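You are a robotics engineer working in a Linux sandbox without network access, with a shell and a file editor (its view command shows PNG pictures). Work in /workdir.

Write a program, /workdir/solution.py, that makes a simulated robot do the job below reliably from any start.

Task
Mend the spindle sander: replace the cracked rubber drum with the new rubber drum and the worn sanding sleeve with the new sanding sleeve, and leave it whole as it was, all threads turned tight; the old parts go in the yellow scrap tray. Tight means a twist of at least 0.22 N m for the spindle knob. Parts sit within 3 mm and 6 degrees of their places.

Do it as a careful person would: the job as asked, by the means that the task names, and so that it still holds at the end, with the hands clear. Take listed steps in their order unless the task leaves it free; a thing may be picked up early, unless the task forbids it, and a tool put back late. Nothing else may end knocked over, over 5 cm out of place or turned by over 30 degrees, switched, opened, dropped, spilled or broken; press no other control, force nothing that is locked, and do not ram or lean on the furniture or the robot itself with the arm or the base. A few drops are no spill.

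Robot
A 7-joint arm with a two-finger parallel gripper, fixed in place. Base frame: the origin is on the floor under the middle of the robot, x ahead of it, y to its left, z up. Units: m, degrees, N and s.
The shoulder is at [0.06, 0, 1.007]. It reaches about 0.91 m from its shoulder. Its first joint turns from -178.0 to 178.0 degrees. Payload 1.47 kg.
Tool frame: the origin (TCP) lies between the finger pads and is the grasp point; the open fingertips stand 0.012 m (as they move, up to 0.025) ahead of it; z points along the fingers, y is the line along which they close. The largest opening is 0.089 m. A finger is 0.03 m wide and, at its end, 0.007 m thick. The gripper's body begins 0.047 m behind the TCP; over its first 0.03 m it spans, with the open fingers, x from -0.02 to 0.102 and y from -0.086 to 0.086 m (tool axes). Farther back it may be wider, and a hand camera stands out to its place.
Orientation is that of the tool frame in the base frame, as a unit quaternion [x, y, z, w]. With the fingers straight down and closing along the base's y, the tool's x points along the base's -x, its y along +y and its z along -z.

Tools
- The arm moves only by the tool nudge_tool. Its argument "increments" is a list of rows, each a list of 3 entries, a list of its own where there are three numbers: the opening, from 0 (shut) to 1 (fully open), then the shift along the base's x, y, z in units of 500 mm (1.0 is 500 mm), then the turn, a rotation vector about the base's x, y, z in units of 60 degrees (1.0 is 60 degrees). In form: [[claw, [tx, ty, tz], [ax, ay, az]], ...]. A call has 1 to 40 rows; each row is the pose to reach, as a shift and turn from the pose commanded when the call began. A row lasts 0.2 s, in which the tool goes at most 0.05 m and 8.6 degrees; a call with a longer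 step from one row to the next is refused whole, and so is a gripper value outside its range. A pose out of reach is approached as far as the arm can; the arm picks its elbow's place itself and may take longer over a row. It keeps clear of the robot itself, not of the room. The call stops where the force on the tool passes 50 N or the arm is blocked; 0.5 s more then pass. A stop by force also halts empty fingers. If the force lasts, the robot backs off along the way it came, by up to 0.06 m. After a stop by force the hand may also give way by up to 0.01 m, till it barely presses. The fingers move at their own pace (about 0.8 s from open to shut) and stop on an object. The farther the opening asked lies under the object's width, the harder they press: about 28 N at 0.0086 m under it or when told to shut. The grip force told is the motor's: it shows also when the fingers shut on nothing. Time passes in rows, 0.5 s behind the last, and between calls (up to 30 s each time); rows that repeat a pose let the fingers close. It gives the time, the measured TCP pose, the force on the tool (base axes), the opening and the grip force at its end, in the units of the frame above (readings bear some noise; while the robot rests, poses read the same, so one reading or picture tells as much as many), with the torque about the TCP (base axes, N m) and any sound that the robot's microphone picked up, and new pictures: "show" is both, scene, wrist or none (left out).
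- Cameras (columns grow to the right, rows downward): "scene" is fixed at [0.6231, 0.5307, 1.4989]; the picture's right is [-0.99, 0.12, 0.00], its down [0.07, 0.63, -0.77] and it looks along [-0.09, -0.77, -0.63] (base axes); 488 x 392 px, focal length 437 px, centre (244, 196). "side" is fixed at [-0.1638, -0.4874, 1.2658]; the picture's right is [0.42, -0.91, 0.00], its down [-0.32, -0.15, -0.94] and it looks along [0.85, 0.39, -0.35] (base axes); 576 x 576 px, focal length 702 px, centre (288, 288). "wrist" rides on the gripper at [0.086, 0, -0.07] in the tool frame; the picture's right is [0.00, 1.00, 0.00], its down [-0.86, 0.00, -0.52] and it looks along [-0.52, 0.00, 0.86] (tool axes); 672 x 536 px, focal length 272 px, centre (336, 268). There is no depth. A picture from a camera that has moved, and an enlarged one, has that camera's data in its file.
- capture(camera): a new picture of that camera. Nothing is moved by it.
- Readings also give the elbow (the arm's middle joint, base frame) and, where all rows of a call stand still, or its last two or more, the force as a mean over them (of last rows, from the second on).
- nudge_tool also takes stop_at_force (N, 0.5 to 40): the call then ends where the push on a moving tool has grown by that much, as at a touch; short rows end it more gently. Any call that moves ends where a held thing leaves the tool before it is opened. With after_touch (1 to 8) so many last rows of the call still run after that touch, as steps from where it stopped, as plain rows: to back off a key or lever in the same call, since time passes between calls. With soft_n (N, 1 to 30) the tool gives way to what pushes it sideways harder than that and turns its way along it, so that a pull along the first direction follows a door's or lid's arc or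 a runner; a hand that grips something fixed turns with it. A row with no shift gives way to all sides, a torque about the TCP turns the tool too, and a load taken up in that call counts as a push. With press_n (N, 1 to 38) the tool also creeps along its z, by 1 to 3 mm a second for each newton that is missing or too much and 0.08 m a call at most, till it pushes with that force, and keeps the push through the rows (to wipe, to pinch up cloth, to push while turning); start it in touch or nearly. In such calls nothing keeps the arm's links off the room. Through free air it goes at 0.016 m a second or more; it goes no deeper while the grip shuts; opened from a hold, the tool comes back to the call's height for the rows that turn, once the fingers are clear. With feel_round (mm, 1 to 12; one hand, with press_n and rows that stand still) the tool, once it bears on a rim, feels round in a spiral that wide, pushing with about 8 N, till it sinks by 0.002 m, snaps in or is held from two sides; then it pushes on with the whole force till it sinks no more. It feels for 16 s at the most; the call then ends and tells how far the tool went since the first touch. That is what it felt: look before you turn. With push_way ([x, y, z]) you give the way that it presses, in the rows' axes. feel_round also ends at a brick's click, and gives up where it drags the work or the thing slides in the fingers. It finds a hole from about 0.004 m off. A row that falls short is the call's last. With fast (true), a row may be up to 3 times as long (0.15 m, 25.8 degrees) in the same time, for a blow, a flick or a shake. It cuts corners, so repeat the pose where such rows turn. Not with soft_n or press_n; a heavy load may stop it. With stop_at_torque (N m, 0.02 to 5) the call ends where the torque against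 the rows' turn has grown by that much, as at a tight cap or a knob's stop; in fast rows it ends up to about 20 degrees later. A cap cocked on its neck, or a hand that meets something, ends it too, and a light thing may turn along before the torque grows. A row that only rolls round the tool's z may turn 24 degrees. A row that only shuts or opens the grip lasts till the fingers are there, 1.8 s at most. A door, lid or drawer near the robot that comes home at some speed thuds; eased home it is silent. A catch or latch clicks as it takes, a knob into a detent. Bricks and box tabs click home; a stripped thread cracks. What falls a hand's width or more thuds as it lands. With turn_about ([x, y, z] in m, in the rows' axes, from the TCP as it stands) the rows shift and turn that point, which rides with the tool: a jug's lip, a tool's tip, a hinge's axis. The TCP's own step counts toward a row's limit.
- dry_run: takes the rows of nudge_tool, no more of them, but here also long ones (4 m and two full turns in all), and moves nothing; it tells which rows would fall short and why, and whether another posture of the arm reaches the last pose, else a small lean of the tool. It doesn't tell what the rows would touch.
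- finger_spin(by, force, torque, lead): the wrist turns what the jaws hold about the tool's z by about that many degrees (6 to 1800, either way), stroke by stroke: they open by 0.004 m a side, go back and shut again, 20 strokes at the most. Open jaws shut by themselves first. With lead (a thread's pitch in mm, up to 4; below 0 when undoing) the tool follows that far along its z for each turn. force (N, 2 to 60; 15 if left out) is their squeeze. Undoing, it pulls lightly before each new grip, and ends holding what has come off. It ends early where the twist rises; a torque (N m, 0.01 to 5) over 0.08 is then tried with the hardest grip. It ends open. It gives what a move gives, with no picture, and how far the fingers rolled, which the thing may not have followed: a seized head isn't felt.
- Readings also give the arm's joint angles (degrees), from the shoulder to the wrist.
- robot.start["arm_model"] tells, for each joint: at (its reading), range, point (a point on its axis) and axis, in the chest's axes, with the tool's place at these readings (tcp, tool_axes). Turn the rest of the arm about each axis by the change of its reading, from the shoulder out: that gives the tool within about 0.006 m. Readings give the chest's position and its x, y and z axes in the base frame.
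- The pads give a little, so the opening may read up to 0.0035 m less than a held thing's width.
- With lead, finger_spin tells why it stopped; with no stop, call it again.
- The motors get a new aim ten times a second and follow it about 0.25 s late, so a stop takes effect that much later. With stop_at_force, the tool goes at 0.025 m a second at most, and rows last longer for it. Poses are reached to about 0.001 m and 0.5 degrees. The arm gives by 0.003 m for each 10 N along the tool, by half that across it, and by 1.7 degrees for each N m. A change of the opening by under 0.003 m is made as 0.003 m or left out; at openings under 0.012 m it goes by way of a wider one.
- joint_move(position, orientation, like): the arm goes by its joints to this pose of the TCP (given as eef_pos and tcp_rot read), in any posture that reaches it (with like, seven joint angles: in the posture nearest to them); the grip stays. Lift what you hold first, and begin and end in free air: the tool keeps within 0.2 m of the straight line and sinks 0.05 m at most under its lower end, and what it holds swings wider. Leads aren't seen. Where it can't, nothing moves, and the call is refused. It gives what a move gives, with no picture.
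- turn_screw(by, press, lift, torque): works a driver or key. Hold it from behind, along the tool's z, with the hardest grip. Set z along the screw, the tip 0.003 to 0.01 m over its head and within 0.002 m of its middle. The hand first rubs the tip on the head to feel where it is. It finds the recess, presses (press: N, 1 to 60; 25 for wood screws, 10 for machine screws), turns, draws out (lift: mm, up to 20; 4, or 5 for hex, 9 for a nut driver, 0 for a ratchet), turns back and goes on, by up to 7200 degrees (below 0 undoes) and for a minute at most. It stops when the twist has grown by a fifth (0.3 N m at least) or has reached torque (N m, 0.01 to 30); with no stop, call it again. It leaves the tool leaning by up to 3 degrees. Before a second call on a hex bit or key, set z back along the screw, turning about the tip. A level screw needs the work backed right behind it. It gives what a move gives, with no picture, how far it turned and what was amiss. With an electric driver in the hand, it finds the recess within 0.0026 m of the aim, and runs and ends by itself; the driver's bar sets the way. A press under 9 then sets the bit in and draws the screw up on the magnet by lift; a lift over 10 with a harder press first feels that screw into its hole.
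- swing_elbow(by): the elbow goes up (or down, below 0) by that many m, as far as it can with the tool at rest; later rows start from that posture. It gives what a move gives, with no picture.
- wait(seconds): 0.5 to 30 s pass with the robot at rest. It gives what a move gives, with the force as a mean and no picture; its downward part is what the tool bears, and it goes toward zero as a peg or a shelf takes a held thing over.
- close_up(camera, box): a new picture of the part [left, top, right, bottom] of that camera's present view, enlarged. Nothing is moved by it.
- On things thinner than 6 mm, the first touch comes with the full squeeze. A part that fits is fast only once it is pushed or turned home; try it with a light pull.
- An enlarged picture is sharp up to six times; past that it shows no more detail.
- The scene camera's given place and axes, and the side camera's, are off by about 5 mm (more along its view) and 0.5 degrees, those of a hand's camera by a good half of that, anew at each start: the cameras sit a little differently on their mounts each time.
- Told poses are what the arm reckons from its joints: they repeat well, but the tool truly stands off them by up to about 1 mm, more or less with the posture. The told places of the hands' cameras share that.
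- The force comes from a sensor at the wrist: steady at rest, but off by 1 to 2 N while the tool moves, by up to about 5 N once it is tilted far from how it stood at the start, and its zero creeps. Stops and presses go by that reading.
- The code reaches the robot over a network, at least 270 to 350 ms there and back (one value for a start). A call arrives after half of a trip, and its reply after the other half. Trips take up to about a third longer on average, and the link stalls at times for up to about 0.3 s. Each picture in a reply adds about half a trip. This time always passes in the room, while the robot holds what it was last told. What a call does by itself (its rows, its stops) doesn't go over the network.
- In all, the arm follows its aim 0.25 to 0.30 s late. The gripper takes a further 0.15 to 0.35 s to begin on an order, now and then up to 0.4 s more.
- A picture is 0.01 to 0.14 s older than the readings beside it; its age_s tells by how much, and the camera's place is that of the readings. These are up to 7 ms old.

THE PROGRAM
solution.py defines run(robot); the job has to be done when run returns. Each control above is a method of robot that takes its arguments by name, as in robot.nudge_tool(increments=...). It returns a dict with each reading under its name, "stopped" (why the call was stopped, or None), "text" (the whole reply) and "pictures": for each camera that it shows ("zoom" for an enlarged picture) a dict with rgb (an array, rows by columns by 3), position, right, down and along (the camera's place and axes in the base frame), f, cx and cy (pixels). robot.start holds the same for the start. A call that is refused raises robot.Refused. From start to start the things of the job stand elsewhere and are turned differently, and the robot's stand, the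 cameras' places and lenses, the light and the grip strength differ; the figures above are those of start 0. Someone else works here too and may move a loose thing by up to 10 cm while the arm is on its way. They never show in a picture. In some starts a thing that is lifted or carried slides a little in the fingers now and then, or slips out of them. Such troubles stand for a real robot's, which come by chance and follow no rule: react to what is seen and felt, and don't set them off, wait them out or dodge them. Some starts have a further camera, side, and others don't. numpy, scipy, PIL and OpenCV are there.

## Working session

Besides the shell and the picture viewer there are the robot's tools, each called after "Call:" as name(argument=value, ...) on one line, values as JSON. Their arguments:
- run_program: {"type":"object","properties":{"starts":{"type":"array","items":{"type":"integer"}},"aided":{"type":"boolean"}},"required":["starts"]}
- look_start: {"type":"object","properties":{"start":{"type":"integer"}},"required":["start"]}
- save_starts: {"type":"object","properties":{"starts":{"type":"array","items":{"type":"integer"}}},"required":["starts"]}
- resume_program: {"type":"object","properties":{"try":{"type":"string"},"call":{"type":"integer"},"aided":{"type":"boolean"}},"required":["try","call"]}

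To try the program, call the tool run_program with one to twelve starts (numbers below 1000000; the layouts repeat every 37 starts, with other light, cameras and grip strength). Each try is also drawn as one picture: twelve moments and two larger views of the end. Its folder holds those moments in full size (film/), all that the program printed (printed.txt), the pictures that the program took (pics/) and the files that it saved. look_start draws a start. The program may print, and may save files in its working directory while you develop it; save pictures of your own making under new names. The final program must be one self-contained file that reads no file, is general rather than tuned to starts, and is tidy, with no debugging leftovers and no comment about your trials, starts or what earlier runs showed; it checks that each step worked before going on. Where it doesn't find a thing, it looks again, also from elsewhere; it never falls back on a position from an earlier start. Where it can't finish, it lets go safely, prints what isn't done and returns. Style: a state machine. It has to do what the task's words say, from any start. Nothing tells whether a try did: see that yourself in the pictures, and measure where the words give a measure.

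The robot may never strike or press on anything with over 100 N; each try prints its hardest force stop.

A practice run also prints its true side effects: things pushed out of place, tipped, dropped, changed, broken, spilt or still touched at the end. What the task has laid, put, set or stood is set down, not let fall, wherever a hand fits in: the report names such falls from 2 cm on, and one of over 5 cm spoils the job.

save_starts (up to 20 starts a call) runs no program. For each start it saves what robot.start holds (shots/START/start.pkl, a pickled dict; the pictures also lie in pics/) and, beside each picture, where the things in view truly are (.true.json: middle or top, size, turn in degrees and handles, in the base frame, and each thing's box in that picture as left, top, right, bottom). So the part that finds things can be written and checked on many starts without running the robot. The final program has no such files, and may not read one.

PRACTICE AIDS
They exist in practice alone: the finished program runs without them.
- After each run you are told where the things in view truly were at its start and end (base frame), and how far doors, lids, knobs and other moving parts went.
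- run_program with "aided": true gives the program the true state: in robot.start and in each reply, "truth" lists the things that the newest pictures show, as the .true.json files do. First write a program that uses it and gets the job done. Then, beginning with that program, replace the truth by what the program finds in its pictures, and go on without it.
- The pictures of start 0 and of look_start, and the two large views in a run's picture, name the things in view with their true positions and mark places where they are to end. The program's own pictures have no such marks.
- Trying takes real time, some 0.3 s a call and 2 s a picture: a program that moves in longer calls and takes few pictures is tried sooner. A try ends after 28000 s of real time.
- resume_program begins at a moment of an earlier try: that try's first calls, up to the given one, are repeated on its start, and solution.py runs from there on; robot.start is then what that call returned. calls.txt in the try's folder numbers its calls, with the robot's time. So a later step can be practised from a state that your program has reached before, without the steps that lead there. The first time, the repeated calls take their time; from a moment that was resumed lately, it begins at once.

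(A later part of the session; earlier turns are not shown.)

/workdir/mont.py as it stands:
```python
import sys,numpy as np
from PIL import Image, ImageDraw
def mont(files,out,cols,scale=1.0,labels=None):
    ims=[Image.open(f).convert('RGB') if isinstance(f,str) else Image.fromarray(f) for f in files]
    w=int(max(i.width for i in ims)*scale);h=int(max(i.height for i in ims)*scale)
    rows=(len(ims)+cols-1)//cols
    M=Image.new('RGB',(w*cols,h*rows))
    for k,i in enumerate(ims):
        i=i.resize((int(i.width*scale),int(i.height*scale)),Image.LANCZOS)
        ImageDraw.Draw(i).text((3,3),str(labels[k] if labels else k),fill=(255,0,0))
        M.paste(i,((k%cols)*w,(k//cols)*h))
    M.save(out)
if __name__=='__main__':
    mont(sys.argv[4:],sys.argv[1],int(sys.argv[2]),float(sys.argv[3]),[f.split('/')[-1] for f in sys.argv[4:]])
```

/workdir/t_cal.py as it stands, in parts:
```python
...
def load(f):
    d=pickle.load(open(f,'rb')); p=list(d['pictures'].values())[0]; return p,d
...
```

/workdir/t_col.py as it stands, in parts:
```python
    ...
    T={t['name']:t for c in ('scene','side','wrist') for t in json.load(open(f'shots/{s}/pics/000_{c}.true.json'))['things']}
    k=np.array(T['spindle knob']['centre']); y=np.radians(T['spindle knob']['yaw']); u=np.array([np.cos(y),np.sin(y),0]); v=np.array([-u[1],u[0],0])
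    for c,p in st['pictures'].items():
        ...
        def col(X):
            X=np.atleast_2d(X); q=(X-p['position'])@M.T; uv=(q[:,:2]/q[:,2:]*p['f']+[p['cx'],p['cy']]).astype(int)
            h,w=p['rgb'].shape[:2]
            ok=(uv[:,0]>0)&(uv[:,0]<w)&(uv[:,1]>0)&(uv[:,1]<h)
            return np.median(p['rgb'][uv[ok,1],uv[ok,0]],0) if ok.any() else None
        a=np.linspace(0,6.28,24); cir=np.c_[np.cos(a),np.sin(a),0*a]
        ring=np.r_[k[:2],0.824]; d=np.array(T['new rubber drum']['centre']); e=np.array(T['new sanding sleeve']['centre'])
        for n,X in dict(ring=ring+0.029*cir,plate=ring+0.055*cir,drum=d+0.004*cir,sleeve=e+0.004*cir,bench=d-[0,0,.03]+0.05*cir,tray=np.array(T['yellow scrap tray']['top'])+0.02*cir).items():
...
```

View /workdir/v/a.png

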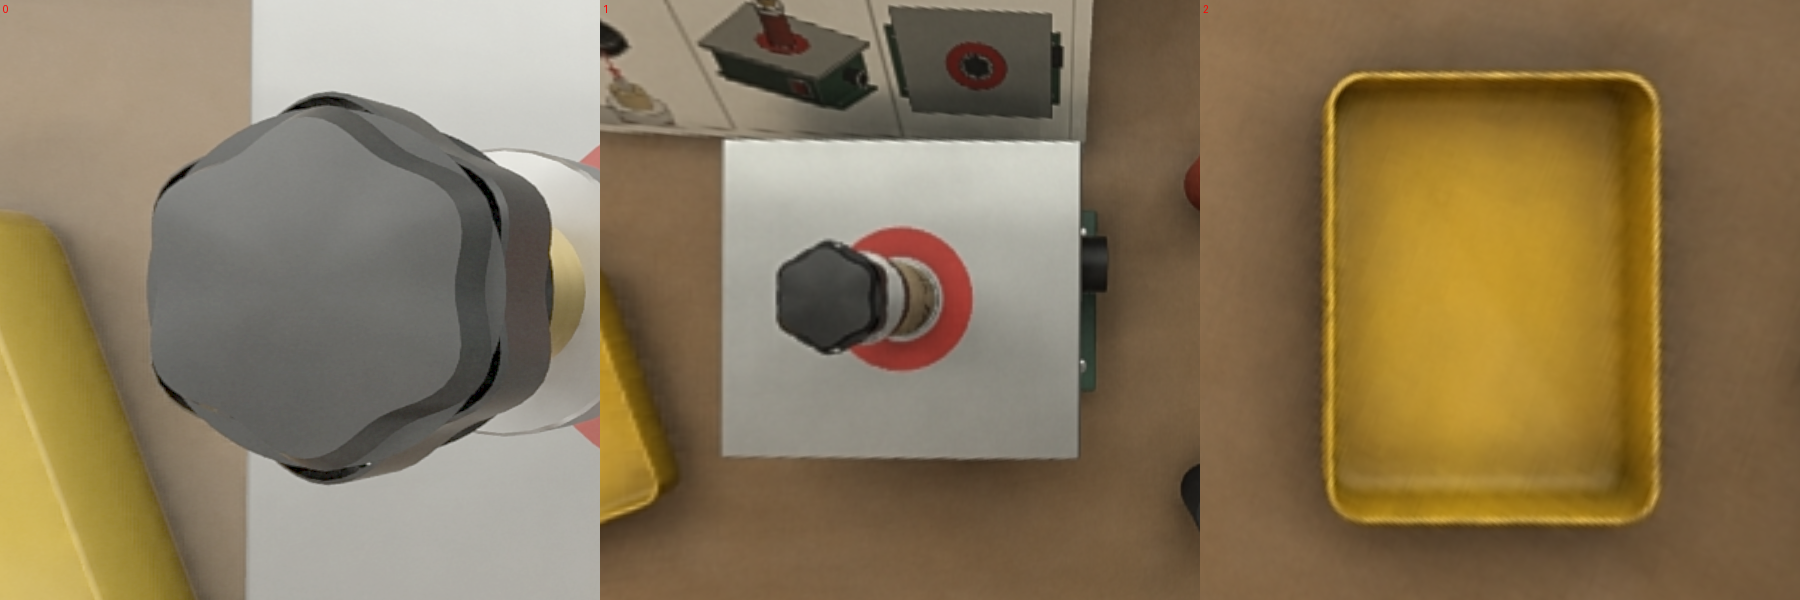

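```bash
mkdir -p /workdir/src; cd /workdir; cat > src/10_vision.py <<'E'

# ---------------------------------------------------------------------------
# Geometry
# ---------------------------------------------------------------------------

UP = np.array([0.0, 0.0, 1.0])


def wrap(degrees):
    return (degrees + 180.0) % 360.0 - 180.0


def unit(v):
    return v / np.maximum(np.linalg.norm(v, axis=-1, keepdims=True), 1e-12)


def level(degrees):
    """The level unit vector(s) with this heading."""
    a = np.radians(degrees)
    return np.stack([np.cos(a), np.sin(a), np.zeros_like(a)], axis=-1)


def heading_of(v):
    return float(np.degrees(np.arctan2(v[1], v[0])))


def angle_between(a, b):
    return float(np.degrees(np.arccos(np.clip(np.dot(unit(a), unit(b)), -1.0, 1.0))))


def turn_between(a, b):
    """The shortest rotation that takes direction a to direction b."""
    return Rot.from_rotvec(unit(np.cross(a, b)) * angle_between(a, b), degrees=True)


def level_gap(a, b):
    return float(np.hypot(a[0] - b[0], a[1] - b[1]))


def at_height(point, z):
    return np.array([point[0], point[1], z])


def grid(*axes):
    return np.stack(np.meshgrid(*axes, indexing="ij"), axis=-1).reshape(-1, len(axes))


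def span(half, step):
    n = int(round(half / step))
    return np.arange(-n, n + 1) * step


@dataclass
class Pose:
    """Where a thing is: its middle, its own axis and its turn about that axis (degrees).

    The matcher stacks many poses along a first array axis."""
    centre: np.ndarray
    axis: np.ndarray = field(default_factory=UP.copy)
    spin: float = 0.0

    @property
    def tilt(self):
        return angle_between(self.axis, UP)


# ---------------------------------------------------------------------------
# What the things look like
# ---------------------------------------------------------------------------

# Each colour is a test on brightness, log(red / green) and log(green / blue).
COLOURS = {
    "insert red": lambda lum, rg, gb: (rg > 0.2) & (gb < 0.16) & (gb < 0.4 * rg) & (lum > 40),
    "abrasive red": lambda lum, rg, gb: (rg > 0.42) & (gb > 0.08),
    "black": lambda lum, rg, gb: (abs(rg) < 0.22) & (abs(gb) < 0.2) & (rg + gb < 0.24) & (lum < 85),
    "grey": lambda lum, rg, gb: (abs(rg) < 0.2) & (abs(gb) < 0.2) & (rg + gb < 0.24) & (lum < 150),
    "steel": lambda lum, rg, gb: (abs(rg) < 0.2) & (abs(gb) < 0.2) & (rg + gb < 0.24) & (lum > 60),
    "tan": lambda lum, rg, gb: (rg > -0.02) & (rg < 0.33) & (gb > 0.08) & (gb < 0.5),
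    "yellow": lambda lum, rg, gb: (rg > -0.05) & (rg < 0.5) & (gb > 0.42),
}


@dataclass
class Round:
    """A turned part: a tube, perhaps with lobes, whose wall ends at the heights `ends` from its middle."""
    radius: float
    height: float
    bore: float
    colour: str
    squeeze: float
    grip_height: float
    lobe: float = 0.0
    ends: tuple = None

    ANGLES = np.linspace(-np.pi, np.pi, 48, endpoint=False)

    def _frame(self, poses, eye):
        to_eye = eye - poses.centre
        rise = np.sum(to_eye * poses.axis, axis=1, keepdims=True)
        out = to_eye - rise * poses.axis
        near = unit(out)
        facing = np.arccos(np.minimum(self.radius / np.linalg.norm(out, axis=1, keepdims=True), 1.0))
        return rise, near, np.cross(poses.axis, near), facing

    @staticmethod
    def _points(poses, near, side, radius, angle, height):
        return (poses.centre[:, None] + (radius * np.cos(angle))[..., None] * near[:, None]
                + (radius * np.sin(angle))[..., None] * side[:, None]
                + np.asarray(height)[..., None] * poses.axis[:, None])

    def outline(self, poses, eye):
        """The edges seen from the eye, as (points, visibility) for each curve."""
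        rise, near, side, facing = self._frame(poses, eye)
        low, high = self.ends or (-self.height / 2, self.height / 2)
        radius = self.radius + self.lobe * np.cos(6 * (self.ANGLES - np.radians(poses.spin)[:, None]))
        curves = []
        for height, sign in ((low, -1), (high, 1)):
            shown = sign * (rise - height) > 0
            curves.append((self._points(poses, near, side, radius, self.ANGLES, height),
                           shown | (abs(self.ANGLES) < facing)))
            if self.bore and shown.any():
                angles = self.ANGLES[::1 if self.bore > 0.01 else 2]
                curves.append((self._points(poses, near, side, self.bore, angles, height),
                               shown & np.ones(len(angles), bool)))
        if not self.lobe:
            heights = np.linspace(low, high, 2 + max(2, int((high - low) / 0.003)))[1:-1]
            for sign in (-1, 1):
                curves.append((self._points(poses, near, side, self.radius, sign * facing, heights),
                               (facing > 0.2) & np.ones(len(heights), bool)))
        return curves

    def patches(self, poses, eye):
        """Points of the surface that faces the eye, with the colour due there."""
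        rise, near, side, facing = self._frame(poses, eye)
        low, high = self.ends or (-self.height / 2, self.height / 2)
        if self.height > 0.03:
            share, height = grid(np.linspace(-0.7, 0.7, 4), np.linspace(low, high, 7)[1:-1]).T
            points = self._points(poses, near, side, 0.9 * self.radius, share * facing, height)
        else:
            points = self._points(poses, near, side, 0.35 * self.bore + 0.65 * self.radius,
                                  self.ANGLES[::3], np.where(rise > 0, high, low))
        return [(points, self.colour)]


@dataclass
class Panel:
    """A rectangle with rounded-off corners, level or raised about its length by `slope` degrees."""
    length: float
    width: float
    colour: str
    corner: float = 0.0
    slope: float = 0.0

    def points(self, poses, along, across):
        a = np.radians(self.slope)
        second = level(poses.spin + 90.0) * np.cos(a) + UP * np.sin(a)
        return (poses.centre[:, None] + along[:, None] * level(poses.spin)[:, None]
                + across[:, None] * second[:, None])

    def outline(self, poses, eye):
        run, fixed = np.linspace(-1, 1, 20), np.ones(20)
        x, y = self.length / 2, self.width / 2
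        sides = [(run * (x - self.corner), fixed * y * s) for s in (-1, 1)]
        sides += [(fixed * x * s, run * (y - self.corner)) for s in (-1, 1)]
        return [(self.points(poses, *side), np.ones((len(poses.centre), 20), bool)) for side in sides]

    def patches(self, poses, eye):
        along, across = grid(span(0.42, 0.21) * self.length, span(0.42, 0.21) * self.width).T
        return [(self.points(poses, along, across), self.colour)]


@dataclass
class Insert:
    """The red ring that is let into the sander's plate round the spindle."""
    radius: float = 0.0359

    CIRCLE = level(np.arange(0.0, 360.0, 5.0))

    def outline(self, poses, eye):
        points = poses.centre[:, None] + self.radius * self.CIRCLE
        return [(points, np.ones(points.shape[:2], bool))]

    def patches(self, poses, eye):
        centre, circle = poses.centre[:, None], self.CIRCLE[::4]
        return [(centre + 0.82 * self.radius * circle, "insert red"),
                (centre + np.vstack([0.045 * circle, 0.07 * circle]), "steel")]


INSERT = Insert()
PLATE = Panel(0.18, 0.16, "steel", corner=0.004)
TRAY = Panel(0.108, 0.148, "yellow", corner=0.012)
LEAFLET = Panel(0.38, 0.30, "grey", slope=60.0)

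SHAPES = {
    "spindle knob": Round(0.0181, 0.022, 0.0, "black", 0.012, 0.003, lobe=0.0011, ends=(-0.004, 0.009)),
    "spindle spacer": Round(0.011, 0.016, 0.0063, "yellow", 0.012, 0.003),
    "top flange": Round(0.019, 0.011, 0.0063, "steel", 0.012, 0.003),
    "worn sanding sleeve": Round(0.018, 0.059, 0.0168, "tan", 0.007, 0.037),
    "cracked rubber drum": Round(0.016, 0.060, 0.0063, "grey", 0.012, 0.038),
    "new rubber drum": Round(0.016, 0.060, 0.0063, "black", 0.006, 0.038),
    "new sanding sleeve": Round(0.018, 0.059, 0.0168, "abrasive red", 0.007, 0.037),
}
KNOB, SPACER, FLANGE, OLD_SLEEVE, OLD_DRUM, NEW_DRUM, NEW_SLEEVE = SHAPES


# ---------------------------------------------------------------------------
# Pictures, and matching shapes to them
# ---------------------------------------------------------------------------

class View:
    """A picture with its camera. `mount` corrects the told camera by a shift and a turn in its own axes."""

    def __init__(self, picture, mount=np.zeros(6)):
        told = np.column_stack([picture["right"], picture["down"], picture["along"]])
        self.told_axes = Rot.from_matrix(told).as_matrix()
        self.told_eye = np.array(picture["position"], float)
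        self.rgb = np.asarray(picture["rgb"])
        self.f = float(picture["f"])
        self.middle = np.array([picture["cx"], picture["cy"]]) - 0.5
        self.free = np.ones(self.rgb.shape[:2], np.uint8)
        self._maps = {}
        self.remount(mount)

    def remount(self, mount):
        self.eye = self.told_eye + self.told_axes @ mount[:3]
        self.axes = self.told_axes @ Rot.from_rotvec(mount[3:]).as_matrix()

    def project(self, points):
        q = (points - self.eye) @ self.axes
        return q[..., :2] / np.maximum(q[..., 2:], 0.005) * self.f + self.middle

    def on_plane(self, pixels, z):
        """Where the rays through these pixels meet the level plane at height z."""
        xy = (np.atleast_2d(pixels) - self.middle) / self.f
        rays = np.column_stack([xy, np.ones(len(xy))]) @ self.axes.T
        return self.eye + rays * ((z - self.eye[2]) / np.minimum(rays[:, 2:], -1e-3))

    def pixel_size(self, point):
        return max(float((point - self.eye) @ self.axes[:, 2]), 0.02) / self.f

    def hide(self, corners):
        """Leaves out of account the part of the picture that a convex body covers."""
        pixels = np.clip(self.project(corners), -5000, 5000).astype(np.int32)
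        cv2.fillConvexPoly(self.free, cv2.convexHull(pixels), 0)
        self._maps.clear()

    @staticmethod
    def sample(image, pixels):
        pixels = pixels.astype(np.float32)
        return cv2.remap(image, pixels[..., 0], pixels[..., 1], cv2.INTER_LINEAR)

    def shows(self, points):
        return self.sample(self.free, self.project(np.atleast_2d(points))[None])[0] > 0

    def colour(self, name):
        if name not in self._maps:
            rgb = cv2.GaussianBlur(self.rgb.astype(np.float32), (0, 0), 0.8) + 4.0
            r, g, b = cv2.split(np.log(rgb))
            self._maps[name] = (COLOURS[name](rgb.mean(axis=2), r - g, g - b) * self.free).astype(np.float32)
        return self._maps[name]

    def edges(self, blur):
        """The edge field as (cos, sin) of twice the normal's angle; near 1 long on any clear edge."""
        if 0 not in self._maps:
            image = cv2.GaussianBlur(np.log(self.rgb.astype(np.float32) + 20.0), (0, 0), 1.0)
            dx, dy = cv2.Sobel(image, -1, 1, 0), cv2.Sobel(image, -1, 0, 1)
            xx, yy, xy = (dx * dx).sum(axis=2), (dy * dy).sum(axis=2), (dx * dy).sum(axis=2)
            peak = cv2.dilate(xx + yy, np.ones((5, 5), np.uint8)) + 6.0 * np.median(xx + yy) + 0.004
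            self._maps[0] = np.dstack([xx - yy, 2 * xy]) * (self.free / peak)[..., None].astype(np.float32)
        if blur not in self._maps:
            self._maps[blur] = cv2.GaussianBlur(self._maps[0], (0, 0), blur) * np.float32(np.hypot(1, blur))
        return self._maps[blur]

    def edge_score(self, shape, poses, blur):
        total = count = 0.0
        for points, visible in shape.outline(poses, self.eye):
            pixels = self.project(points)
            tx, ty = np.moveaxis(unit(np.gradient(pixels, axis=1)), -1, 0)
            found = self.sample(self.edges(blur), pixels)
            along = found[..., 0] * (ty * ty - tx * tx) - found[..., 1] * 2 * tx * ty
            total = total + (np.maximum(along, -0.2) * visible).sum(axis=1)
            count = count + visible.sum(axis=1)
        return total / count

    def colour_score(self, shape, poses):
        return np.prod([self.sample(self.colour(name), self.project(points)).mean(axis=1)
                        for points, name in shape.patches(poses, self.eye)], axis=0)


@dataclass
class Match:
    pose: Pose
    score: float
    colour: float


def stack(centre, axis=UP, spin=0.0):
    n = len(centre)
    return Pose(centre, np.broadcast_to(axis, (n, 3)), np.broadcast_to(spin, (n,)))


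def match(view, shape, place, seeds, steps, cost=None, keep=3):
    """The pose in which the shape agrees best with the picture, or None.

    `place` makes poses from rows of parameters. The rows `seeds`, which lie `steps` apart, are
    sifted by colour and by blurred edges; the best few are refined on ever sharper edges."""
    def chunks(rate, rows):
        return np.concatenate([rate(rows[i:i + 2000]) for i in range(0, len(rows), 2000)])

    def rate(rows, blur):
        poses = place(rows)
        score = view.edge_score(shape, poses, blur) * (0.5 + 0.5 * view.colour_score(shape, poses))
        return score - cost(rows) if cost else score

    if not len(seeds):
        return None
    steps = np.asarray(steps, float)
    colour = chunks(lambda rows: view.colour_score(shape, place(rows)), seeds)
    seeds = seeds[colour > max(0.12, 0.4 * colour.max())]
    if not len(seeds):
        return None
    pixels = steps[0] / view.pixel_size(place(seeds[:1]).centre[0])
    blurs = [b for b in (8, 4, 2, 1) if b <= max(1.0, 0.8 * pixels)] + [0.5]
    scores = chunks(lambda rows: rate(rows, blurs[0]), seeds)
    random = np.random.default_rng(0)
    best, best_score = None, -np.inf
    for _ in range(keep):
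        if scores.max() == -np.inf:
            break
        row = seeds[np.argmax(scores)]
        scores[np.all(abs(seeds - row) <= 2.5 * steps, axis=1)] = -np.inf
        spread = np.diag(steps ** 2)
        for blur in np.repeat(blurs, 3).tolist() + [0.5] * 3:
            rows = np.vstack([row, random.multivariate_normal(np.zeros(len(steps)), spread / np.outer(
                steps, steps), 40 * len(steps)) * steps + row])
            rated = rate(rows, blur)
            elite = rows[np.argsort(-rated)[:5 * len(steps)]]
            spread = 0.25 * spread + 0.9 * (elite - row).T @ (elite - row) / len(elite)
            row = elite[0]
        if rated.max() > best_score:
            best, best_score = row, rated.max()
    poses = place(best[None])
    return Match(Pose(poses.centre[0], poses.axis[0].copy(), float(poses.spin[0])), float(best_score),
                 float(view.colour_score(shape, poses)[0]))
E
cat > src/00_head.py <<'E'
"""Mends the spindle sander: strips the spindle, scraps the old drum and sleeve, fits the new ones."""

from dataclasses import dataclass, field
from enum import Enum, auto

import cv2
import numpy as np
from scipy.optimize import least_squares
from scipy.spatial.transform import Rotation as Rot

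E
cat > dev.py <<'E'
import glob,pickle,json,numpy as np,cv2
def source(): return ''.join(open(f).read() for f in sorted(glob.glob('/workdir/src/*.py')))
open('/workdir/core.py','w').write(source())
from core import *
from mont import mont
def loadp(f):
    d=pickle.load(open(f,'rb')); return list(d['pictures'].values())[0],d
def loadpng(f):
    p=json.load(open(f[:-4]+'.json')); p['rgb']=cv2.imread(f)[...,::-1].copy(); return p
def tru(d,n):
    for t in d['truth']:
        if t['name']==n: return t
def draw(view,shape,pose,im=None,gamma=0.6,col=(0,255,0)):
    if im is None: im=(255*(view.rgb/255.)**gamma).astype(np.uint8).copy()
    for pts,vis in shape.outline(stack(pose.centre[None],pose.axis,pose.spin),view.eye):
        for (u,v),k in zip(view.project(pts)[0],vis[0]):
            if k and abs(u)<3000 and abs(v)<3000: cv2.circle(im,(int(round(u*16)),int(round(v*16))),16,col,-1,cv2.LINE_AA,4)
    return im
E
cat > t_dim.py <<'E'
from dev import *
import copy,time
# dimensions from start 0 zooms; camera uncalibrated so position is free in 3D, size ratios are fitted
from scipy.optimize import minimize
def fit(f,name,c,free,spin=False):
    p=loadp(f)[0]; v=View(p); sh=copy.copy(SHAPES[name]); c=np.array(c)
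    if spin:
        m=match(v,sh,lambda r:stack(c+r[:,:3],UP,r[:,3]),grid(span(.004,.0008),span(.004,.0008),span(.004,.002),np.arange(0,60,10)),[.0008,.0008,.002,10])
    else: m=match(v,sh,lambda r:stack(c+r[:,:3]),grid(span(.005,.0007),span(.005,.0007),span(.004,.001)),[.0007,.0007,.001])
    def setx(x):
        for k,val in zip(free,x[4:]):
            if k=='lo': sh.ends=(val/1000,sh.ends[1])
            else: setattr(sh,k,val/1000)
        return stack((m.pose.centre+x[:3]/1000)[None],UP,m.pose.spin+x[3]*5)
    x=np.r_[0,0,0,0,[(sh.ends[0] if k=='lo' else getattr(sh,k))*1000 for k in free]]
    for b in (4,2,1):
        x=minimize(lambda x:-v.edge_score(sh,setx(x),b)[0],x,method='Nelder-Mead',options=dict(initial_simplex=x+np.vstack([0*x,np.eye(len(x))*0.1*b]),maxfev=1500)).x
    P=setx(x); print(name,f.split('/')[-1],round(m.score,2),round(m.colour,2),'->',v.edge_score(sh,P,0.5).round(2),((P.centre[0]-c)*1000).round(1),dict(zip(free,x[4:].round(2).tolist())))
    return draw(v,sh,Pose(P.centre[0],UP,P.spin[0]))
ims=[]
ims+=[fit('runs/008_start0/p_knob.pkl',KNOB,[.512,-.231,.835],['lobe','lo'],True)]
ims+=[fit('runs/012_start0/t_knob.pkl',KNOB,[.505,-.224,.835],['lobe','lo'],True)]
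ims+=[fit('runs/008_start0/p_spacer.pkl',SPACER,[.583,-.301,.832],['bore','height'])]
ims+=[fit('runs/008_start0/p_flange.pkl',FLANGE,[.549,-.265,.829],['bore','height'])]
ims+=[fit('runs/011_start0/t_new sanding.pkl',NEW_SLEEVE,[.488,-.411,.77],['bore','height'])]
ims+=[fit('runs/009_start0/t_new rubber.pkl',NEW_DRUM,[.431,-.288,.77],['bore','height'])]
ims+=[fit('runs/011_start0/i_new sanding.pkl',NEW_SLEEVE,[.589,-.224,.922],['bore','height'])]
ims+=[fit('runs/011_start0/i_new rubber.pkl',NEW_DRUM,[.59,-.224,.96],['bore','height'])]
fit('runs/012_start0/i_flange.pkl',FLANGE,[.59,-.224,.937],['bore','height'])
fit('runs/012_start0/i_spacer.pkl',SPACER,[.587,-.225,.94],['bore','height'])
fit('runs/012_start0/i_knob.pkl',KNOB,[.589,-.223,.942],['lobe','lo'],True)
mont(ims,'v/a.png',4,0.72)
E
time python3 t_dim.py
```

```text
spindle knob p_knob.pkl 0.42 1.0 -> [0.61] [-7.7 -2.7  4.3] {'lobe': 0.7, 'lo': -0.59}
spindle knob t_knob.pkl 0.44 1.0 -> [0.63] [-7.7 -2.8  4.4] {'lobe': 0.75, 'lo': -0.68}
spindle spacer p_spacer.pkl 0.62 1.0 -> [0.63] [-3.5  1.6 -2.9] {'bore': 6.45, 'height': 16.69}
top flange p_flange.pkl 0.54 1.0 -> [0.65] [-3.4  2.1 -2.5] {'bore': 6.46, 'height': 11.98}
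new sanding sleeve t_new sanding.pkl 0.72 1.0 -> [0.7] [-3.7  0.8 -2.9] {'bore': 17.85, 'height': 59.77}
new rubber drum t_new rubber.pkl 0.71 1.0 -> [0.72] [-4.2  1.  -2.7] {'bore': 6.31, 'height': 61.16}
new sanding sleeve i_new sanding.pkl 0.44 1.0 -> [0.53] [-2.9  2.5 -3.7] {'bore': 17.65, 'height': 62.02}
new rubber drum i_new rubber.pkl 0.41 1.0 -> [0.51] [  1.1   6.8 -12.2] {'bore': 6.7, 'height': 69.47}
top flange i_flange.pkl 0.56 1.0 -> [0.69] [-3.9  1.7 -1.8] {'bore': 6.45, 'height': 11.86}
spindle spacer i_spacer.pkl 0.54 1.0 -> [0.65] [-2.8  1.6 -2.8] {'bore': 6.54, 'height': 16.87}
spindle knob i_knob.pkl 0.35 1.0 -> [0.38] [-7.9 -3.   2.6] {'lobe': 0.6, 'lo': -0.43}
real	0m6.045s
user	0m5.968s
sys	0m0.157s
```

View /workdir/v/a.png

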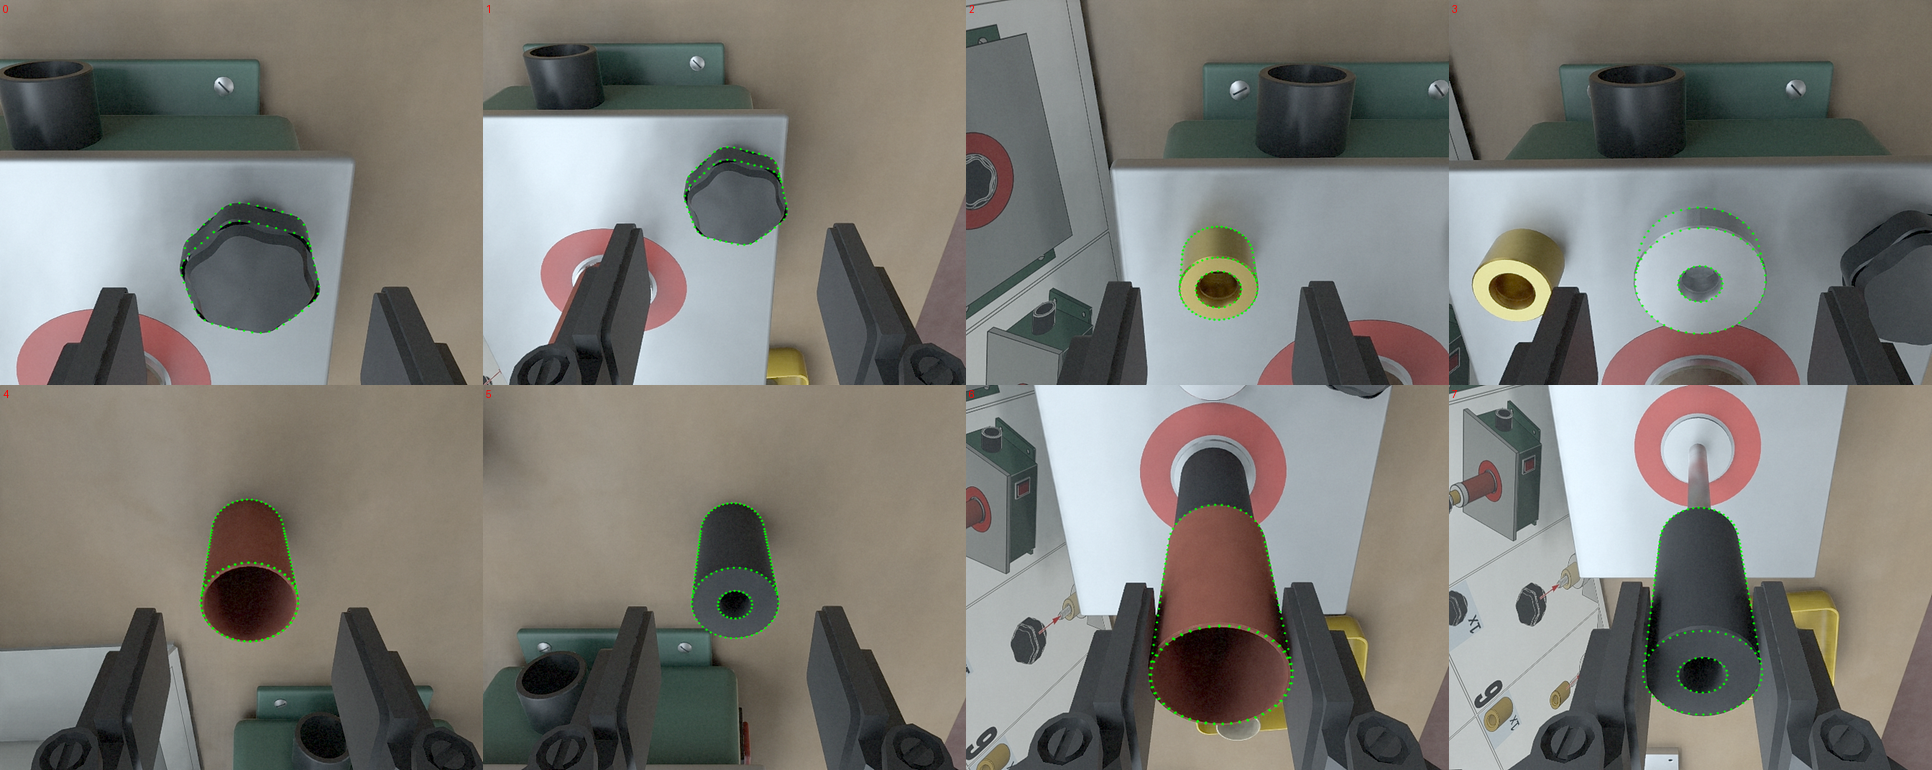

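```bash
cd /workdir; ls; cat src/00_head.py; cat src/10_vision.py
```

```text
base.py
core.py
dev.py
mont.py
pics
runs
shots
solution.py
src
start0
t_cal.py
t_col.py
t_dim.py
t_rect.py
tab.py
v
"""Mends the spindle sander: strips the spindle, scraps the old drum and sleeve, fits the new ones."""

from dataclasses import dataclass, field
from enum import Enum, auto

import cv2
import numpy as np
from scipy.optimize import least_squares
from scipy.spatial.transform import Rotation as Rot


# ---------------------------------------------------------------------------
# Geometry
# ---------------------------------------------------------------------------

UP = np.array([0.0, 0.0, 1.0])


def wrap(degrees):
    return (degrees + 180.0) % 360.0 - 180.0


def unit(v):
    return v / np.maximum(np.linalg.norm(v, axis=-1, keepdims=True), 1e-12)


def level(degrees):
    """The level unit vector(s) with this heading."""
    a = np.radians(degrees)
    return np.stack([np.cos(a), np.sin(a), np.zeros_like(a)], axis=-1)


def heading_of(v):
    return float(np.degrees(np.arctan2(v[1], v[0])))


def angle_between(a, b):
    return float(np.degrees(np.arccos(np.clip(np.dot(unit(a), unit(b)), -1.0, 1.0))))


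def turn_between(a, b):
    """The shortest rotation that takes direction a to direction b."""
    return Rot.from_rotvec(unit(np.cross(a, b)) * angle_between(a, b), degrees=True)


def level_gap(a, b):
    return float(np.hypot(a[0] - b[0], a[1] - b[1]))


def at_height(point, z):
    return np.array([point[0], point[1], z])


def grid(*axes):
    return np.stack(np.meshgrid(*axes, indexing="ij"), axis=-1).reshape(-1, len(axes))


def span(half, step):
    n = int(round(half / step))
    return np.arange(-n, n + 1) * step


@dataclass
class Pose:
    """Where a thing is: its middle, its own axis and its turn about that axis (degrees).

    The matcher stacks many poses along a first array axis."""
    centre: np.ndarray
    axis: np.ndarray = field(default_factory=UP.copy)
    spin: float = 0.0

    @property
    def tilt(self):
        return angle_between(self.axis, UP)


# ---------------------------------------------------------------------------
# What the things look like
# ---------------------------------------------------------------------------

# Each colour is a test on brightness, log(red / green) and log(green / blue).
COLOURS = {
    "insert red": lambda lum, rg, gb: (rg > 0.2) & (gb < 0.16) & (gb < 0.4 * rg) & (lum > 40),
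    "abrasive red": lambda lum, rg, gb: (rg > 0.42) & (gb > 0.08),
    "black": lambda lum, rg, gb: (abs(rg) < 0.22) & (abs(gb) < 0.2) & (rg + gb < 0.24) & (lum < 85),
    "grey": lambda lum, rg, gb: (abs(rg) < 0.2) & (abs(gb) < 0.2) & (rg + gb < 0.24) & (lum < 150),
    "steel": lambda lum, rg, gb: (abs(rg) < 0.2) & (abs(gb) < 0.2) & (rg + gb < 0.24) & (lum > 60),
    "tan": lambda lum, rg, gb: (rg > -0.02) & (rg < 0.33) & (gb > 0.08) & (gb < 0.5),
    "yellow": lambda lum, rg, gb: (rg > -0.05) & (rg < 0.5) & (gb > 0.42),
}


@dataclass
class Round:
    """A turned part: a tube, perhaps with lobes, whose wall ends at the heights `ends` from its middle."""
    radius: float
    height: float
    bore: float
    colour: str
    squeeze: float
    grip_height: float
    lobe: float = 0.0
    ends: tuple = None

    ANGLES = np.linspace(-np.pi, np.pi, 48, endpoint=False)

    def _frame(self, poses, eye):
        to_eye = eye - poses.centre
        rise = np.sum(to_eye * poses.axis, axis=1, keepdims=True)
        out = to_eye - rise * poses.axis
        near = unit(out)
        facing = np.arccos(np.minimum(self.radius / np.linalg.norm(out, axis=1, keepdims=True), 1.0))
        return rise, near, np.cross(poses.axis, near), facing

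    @staticmethod
    def _points(poses, near, side, radius, angle, height):
        return (poses.centre[:, None] + (radius * np.cos(angle))[..., None] * near[:, None]
                + (radius * np.sin(angle))[..., None] * side[:, None]
                + np.asarray(height)[..., None] * poses.axis[:, None])

    def outline(self, poses, eye):
        """The edges seen from the eye, as (points, visibility) for each curve."""
        rise, near, side, facing = self._frame(poses, eye)
        low, high = self.ends or (-self.height / 2, self.height / 2)
        radius = self.radius + self.lobe * np.cos(6 * (self.ANGLES - np.radians(poses.spin)[:, None]))
        curves = []
        for height, sign in ((low, -1), (high, 1)):
            shown = sign * (rise - height) > 0
            curves.append((self._points(poses, near, side, radius, self.ANGLES, height),
                           shown | (abs(self.ANGLES) < facing)))
            if self.bore and shown.any():
                angles = self.ANGLES[::1 if self.bore > 0.01 else 2]
                curves.append((self._points(poses, near, side, self.bore, angles, height),
                               shown & np.ones(len(angles), bool)))
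        if not self.lobe:
            heights = np.linspace(low, high, 2 + max(2, int((high - low) / 0.003)))[1:-1]
            for sign in (-1, 1):
                curves.append((self._points(poses, near, side, self.radius, sign * facing, heights),
                               (facing > 0.2) & np.ones(len(heights), bool)))
        return curves

    def patches(self, poses, eye):
        """Points of the surface that faces the eye, with the colour due there."""
        rise, near, side, facing = self._frame(poses, eye)
        low, high = self.ends or (-self.height / 2, self.height / 2)
        if self.height > 0.03:
            share, height = grid(np.linspace(-0.7, 0.7, 4), np.linspace(low, high, 7)[1:-1]).T
            points = self._points(poses, near, side, 0.9 * self.radius, share * facing, height)
        else:
            points = self._points(poses, near, side, 0.35 * self.bore + 0.65 * self.radius,
                                  self.ANGLES[::3], np.where(rise > 0, high, low))
        return [(points, self.colour)]


@dataclass
class Panel:
    """A rectangle with rounded-off corners, level or raised about its length by `slope` degrees."""
    length: float
    width: float
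    colour: str
    corner: float = 0.0
    slope: float = 0.0

    def points(self, poses, along, across):
        a = np.radians(self.slope)
        second = level(poses.spin + 90.0) * np.cos(a) + UP * np.sin(a)
        return (poses.centre[:, None] + along[:, None] * level(poses.spin)[:, None]
                + across[:, None] * second[:, None])

    def outline(self, poses, eye):
        run, fixed = np.linspace(-1, 1, 20), np.ones(20)
        x, y = self.length / 2, self.width / 2
        sides = [(run * (x - self.corner), fixed * y * s) for s in (-1, 1)]
        sides += [(fixed * x * s, run * (y - self.corner)) for s in (-1, 1)]
        return [(self.points(poses, *side), np.ones((len(poses.centre), 20), bool)) for side in sides]

    def patches(self, poses, eye):
        along, across = grid(span(0.42, 0.21) * self.length, span(0.42, 0.21) * self.width).T
        return [(self.points(poses, along, across), self.colour)]


@dataclass
class Insert:
    """The red ring that is let into the sander's plate round the spindle."""
    radius: float = 0.0359

    CIRCLE = level(np.arange(0.0, 360.0, 5.0))

    def outline(self, poses, eye):
        points = poses.centre[:, None] + self.radius * self.CIRCLE
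        return [(points, np.ones(points.shape[:2], bool))]

    def patches(self, poses, eye):
        centre, circle = poses.centre[:, None], self.CIRCLE[::4]
        return [(centre + 0.82 * self.radius * circle, "insert red"),
                (centre + np.vstack([0.045 * circle, 0.07 * circle]), "steel")]


INSERT = Insert()
PLATE = Panel(0.18, 0.16, "steel", corner=0.004)
TRAY = Panel(0.108, 0.148, "yellow", corner=0.012)
LEAFLET = Panel(0.38, 0.30, "grey", slope=60.0)

SHAPES = {
    "spindle knob": Round(0.0181, 0.022, 0.0, "black", 0.012, 0.003, lobe=0.0011, ends=(-0.004, 0.009)),
    "spindle spacer": Round(0.011, 0.016, 0.0063, "yellow", 0.012, 0.003),
    "top flange": Round(0.019, 0.011, 0.0063, "steel", 0.012, 0.003),
    "worn sanding sleeve": Round(0.018, 0.059, 0.0168, "tan", 0.007, 0.037),
    "cracked rubber drum": Round(0.016, 0.060, 0.0063, "grey", 0.012, 0.038),
    "new rubber drum": Round(0.016, 0.060, 0.0063, "black", 0.006, 0.038),
    "new sanding sleeve": Round(0.018, 0.059, 0.0168, "abrasive red", 0.007, 0.037),
}
KNOB, SPACER, FLANGE, OLD_SLEEVE, OLD_DRUM, NEW_DRUM, NEW_SLEEVE = SHAPES


# ---------------------------------------------------------------------------
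# Pictures, and matching shapes to them
# ---------------------------------------------------------------------------

class View:
    """A picture with its camera. `mount` corrects the told camera by a shift and a turn in its own axes."""

    def __init__(self, picture, mount=np.zeros(6)):
        told = np.column_stack([picture["right"], picture["down"], picture["along"]])
        self.told_axes = Rot.from_matrix(told).as_matrix()
        self.told_eye = np.array(picture["position"], float)
        self.rgb = np.asarray(picture["rgb"])
        self.f = float(picture["f"])
        self.middle = np.array([picture["cx"], picture["cy"]]) - 0.5
        self.free = np.ones(self.rgb.shape[:2], np.uint8)
        self._maps = {}
        self.remount(mount)

    def remount(self, mount):
        self.eye = self.told_eye + self.told_axes @ mount[:3]
        self.axes = self.told_axes @ Rot.from_rotvec(mount[3:]).as_matrix()

    def project(self, points):
        q = (points - self.eye) @ self.axes
        return q[..., :2] / np.maximum(q[..., 2:], 0.005) * self.f + self.middle

    def on_plane(self, pixels, z):
        """Where the rays through these pixels meet the level plane at height z."""
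        xy = (np.atleast_2d(pixels) - self.middle) / self.f
        rays = np.column_stack([xy, np.ones(len(xy))]) @ self.axes.T
        return self.eye + rays * ((z - self.eye[2]) / np.minimum(rays[:, 2:], -1e-3))

    def pixel_size(self, point):
        return max(float((point - self.eye) @ self.axes[:, 2]), 0.02) / self.f

    def hide(self, corners):
        """Leaves out of account the part of the picture that a convex body covers."""
        pixels = np.clip(self.project(corners), -5000, 5000).astype(np.int32)
        cv2.fillConvexPoly(self.free, cv2.convexHull(pixels), 0)
        self._maps.clear()

    @staticmethod
    def sample(image, pixels):
        pixels = pixels.astype(np.float32)
        return cv2.remap(image, pixels[..., 0], pixels[..., 1], cv2.INTER_LINEAR)

    def shows(self, points):
        return self.sample(self.free, self.project(np.atleast_2d(points))[None])[0] > 0

    def colour(self, name):
        if name not in self._maps:
            rgb = cv2.GaussianBlur(self.rgb.astype(np.float32), (0, 0), 0.8) + 4.0
            r, g, b = cv2.split(np.log(rgb))
            self._maps[name] = (COLOURS[name](rgb.mean(axis=2), r - g, g - b) * self.free).astype(np.float32)
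        return self._maps[name]

    def edges(self, blur):
        """The edge field as (cos, sin) of twice the normal's angle; near 1 long on any clear edge."""
        if 0 not in self._maps:
            image = cv2.GaussianBlur(np.log(self.rgb.astype(np.float32) + 20.0), (0, 0), 1.0)
            dx, dy = cv2.Sobel(image, -1, 1, 0), cv2.Sobel(image, -1, 0, 1)
            xx, yy, xy = (dx * dx).sum(axis=2), (dy * dy).sum(axis=2), (dx * dy).sum(axis=2)
            peak = cv2.dilate(xx + yy, np.ones((5, 5), np.uint8)) + 6.0 * np.median(xx + yy) + 0.004
            self._maps[0] = np.dstack([xx - yy, 2 * xy]) * (self.free / peak)[..., None].astype(np.float32)
        if blur not in self._maps:
            self._maps[blur] = cv2.GaussianBlur(self._maps[0], (0, 0), blur) * np.float32(np.hypot(1, blur))
        return self._maps[blur]

    def edge_score(self, shape, poses, blur):
        total = count = 0.0
        for points, visible in shape.outline(poses, self.eye):
            pixels = self.project(points)
            tx, ty = np.moveaxis(unit(np.gradient(pixels, axis=1)), -1, 0)
            found = self.sample(self.edges(blur), pixels)
            along = found[..., 0] * (ty * ty - tx * tx) - found[..., 1] * 2 * tx * ty
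            total = total + (np.maximum(along, -0.2) * visible).sum(axis=1)
            count = count + visible.sum(axis=1)
        return total / count

    def colour_score(self, shape, poses):
        return np.prod([self.sample(self.colour(name), self.project(points)).mean(axis=1)
                        for points, name in shape.patches(poses, self.eye)], axis=0)


@dataclass
class Match:
    pose: Pose
    score: float
    colour: float


def stack(centre, axis=UP, spin=0.0):
    n = len(centre)
    return Pose(centre, np.broadcast_to(axis, (n, 3)), np.broadcast_to(spin, (n,)))


def match(view, shape, place, seeds, steps, cost=None, keep=3):
    """The pose in which the shape agrees best with the picture, or None.

    `place` makes poses from rows of parameters. The rows `seeds`, which lie `steps` apart, are
    sifted by colour and by blurred edges; the best few are refined on ever sharper edges."""
    def chunks(rate, rows):
        return np.concatenate([rate(rows[i:i + 2000]) for i in range(0, len(rows), 2000)])

    def rate(rows, blur):
        poses = place(rows)
        score = view.edge_score(shape, poses, blur) * (0.5 + 0.5 * view.colour_score(shape, poses))
        return score - cost(rows) if cost else score

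    if not len(seeds):
        return None
    steps = np.asarray(steps, float)
    colour = chunks(lambda rows: view.colour_score(shape, place(rows)), seeds)
    seeds = seeds[colour > max(0.12, 0.4 * colour.max())]
    if not len(seeds):
        return None
    pixels = steps[0] / view.pixel_size(place(seeds[:1]).centre[0])
    blurs = [b for b in (8, 4, 2, 1) if b <= max(1.0, 0.8 * pixels)] + [0.5]
    scores = chunks(lambda rows: rate(rows, blurs[0]), seeds)
    random = np.random.default_rng(0)
    best, best_score = None, -np.inf
    for _ in range(keep):
        if scores.max() == -np.inf:
            break
        row = seeds[np.argmax(scores)]
        scores[np.all(abs(seeds - row) <= 2.5 * steps, axis=1)] = -np.inf
        spread = np.diag(steps ** 2)
        for blur in np.repeat(blurs, 3).tolist() + [0.5] * 3:
            rows = np.vstack([row, random.multivariate_normal(np.zeros(len(steps)), spread / np.outer(
                steps, steps), 40 * len(steps)) * steps + row])
            rated = rate(rows, blur)
            elite = rows[np.argsort(-rated)[:5 * len(steps)]]
            spread = 0.25 * spread + 0.9 * (elite - row).T @ (elite - row) / len(elite)
            row = elite[0]
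        if rated.max() > best_score:
            best, best_score = row, rated.max()
    poses = place(best[None])
    return Match(Pose(poses.centre[0], poses.axis[0].copy(), float(poses.spin[0])), float(best_score),
                 float(view.colour_score(shape, poses)[0]))
```

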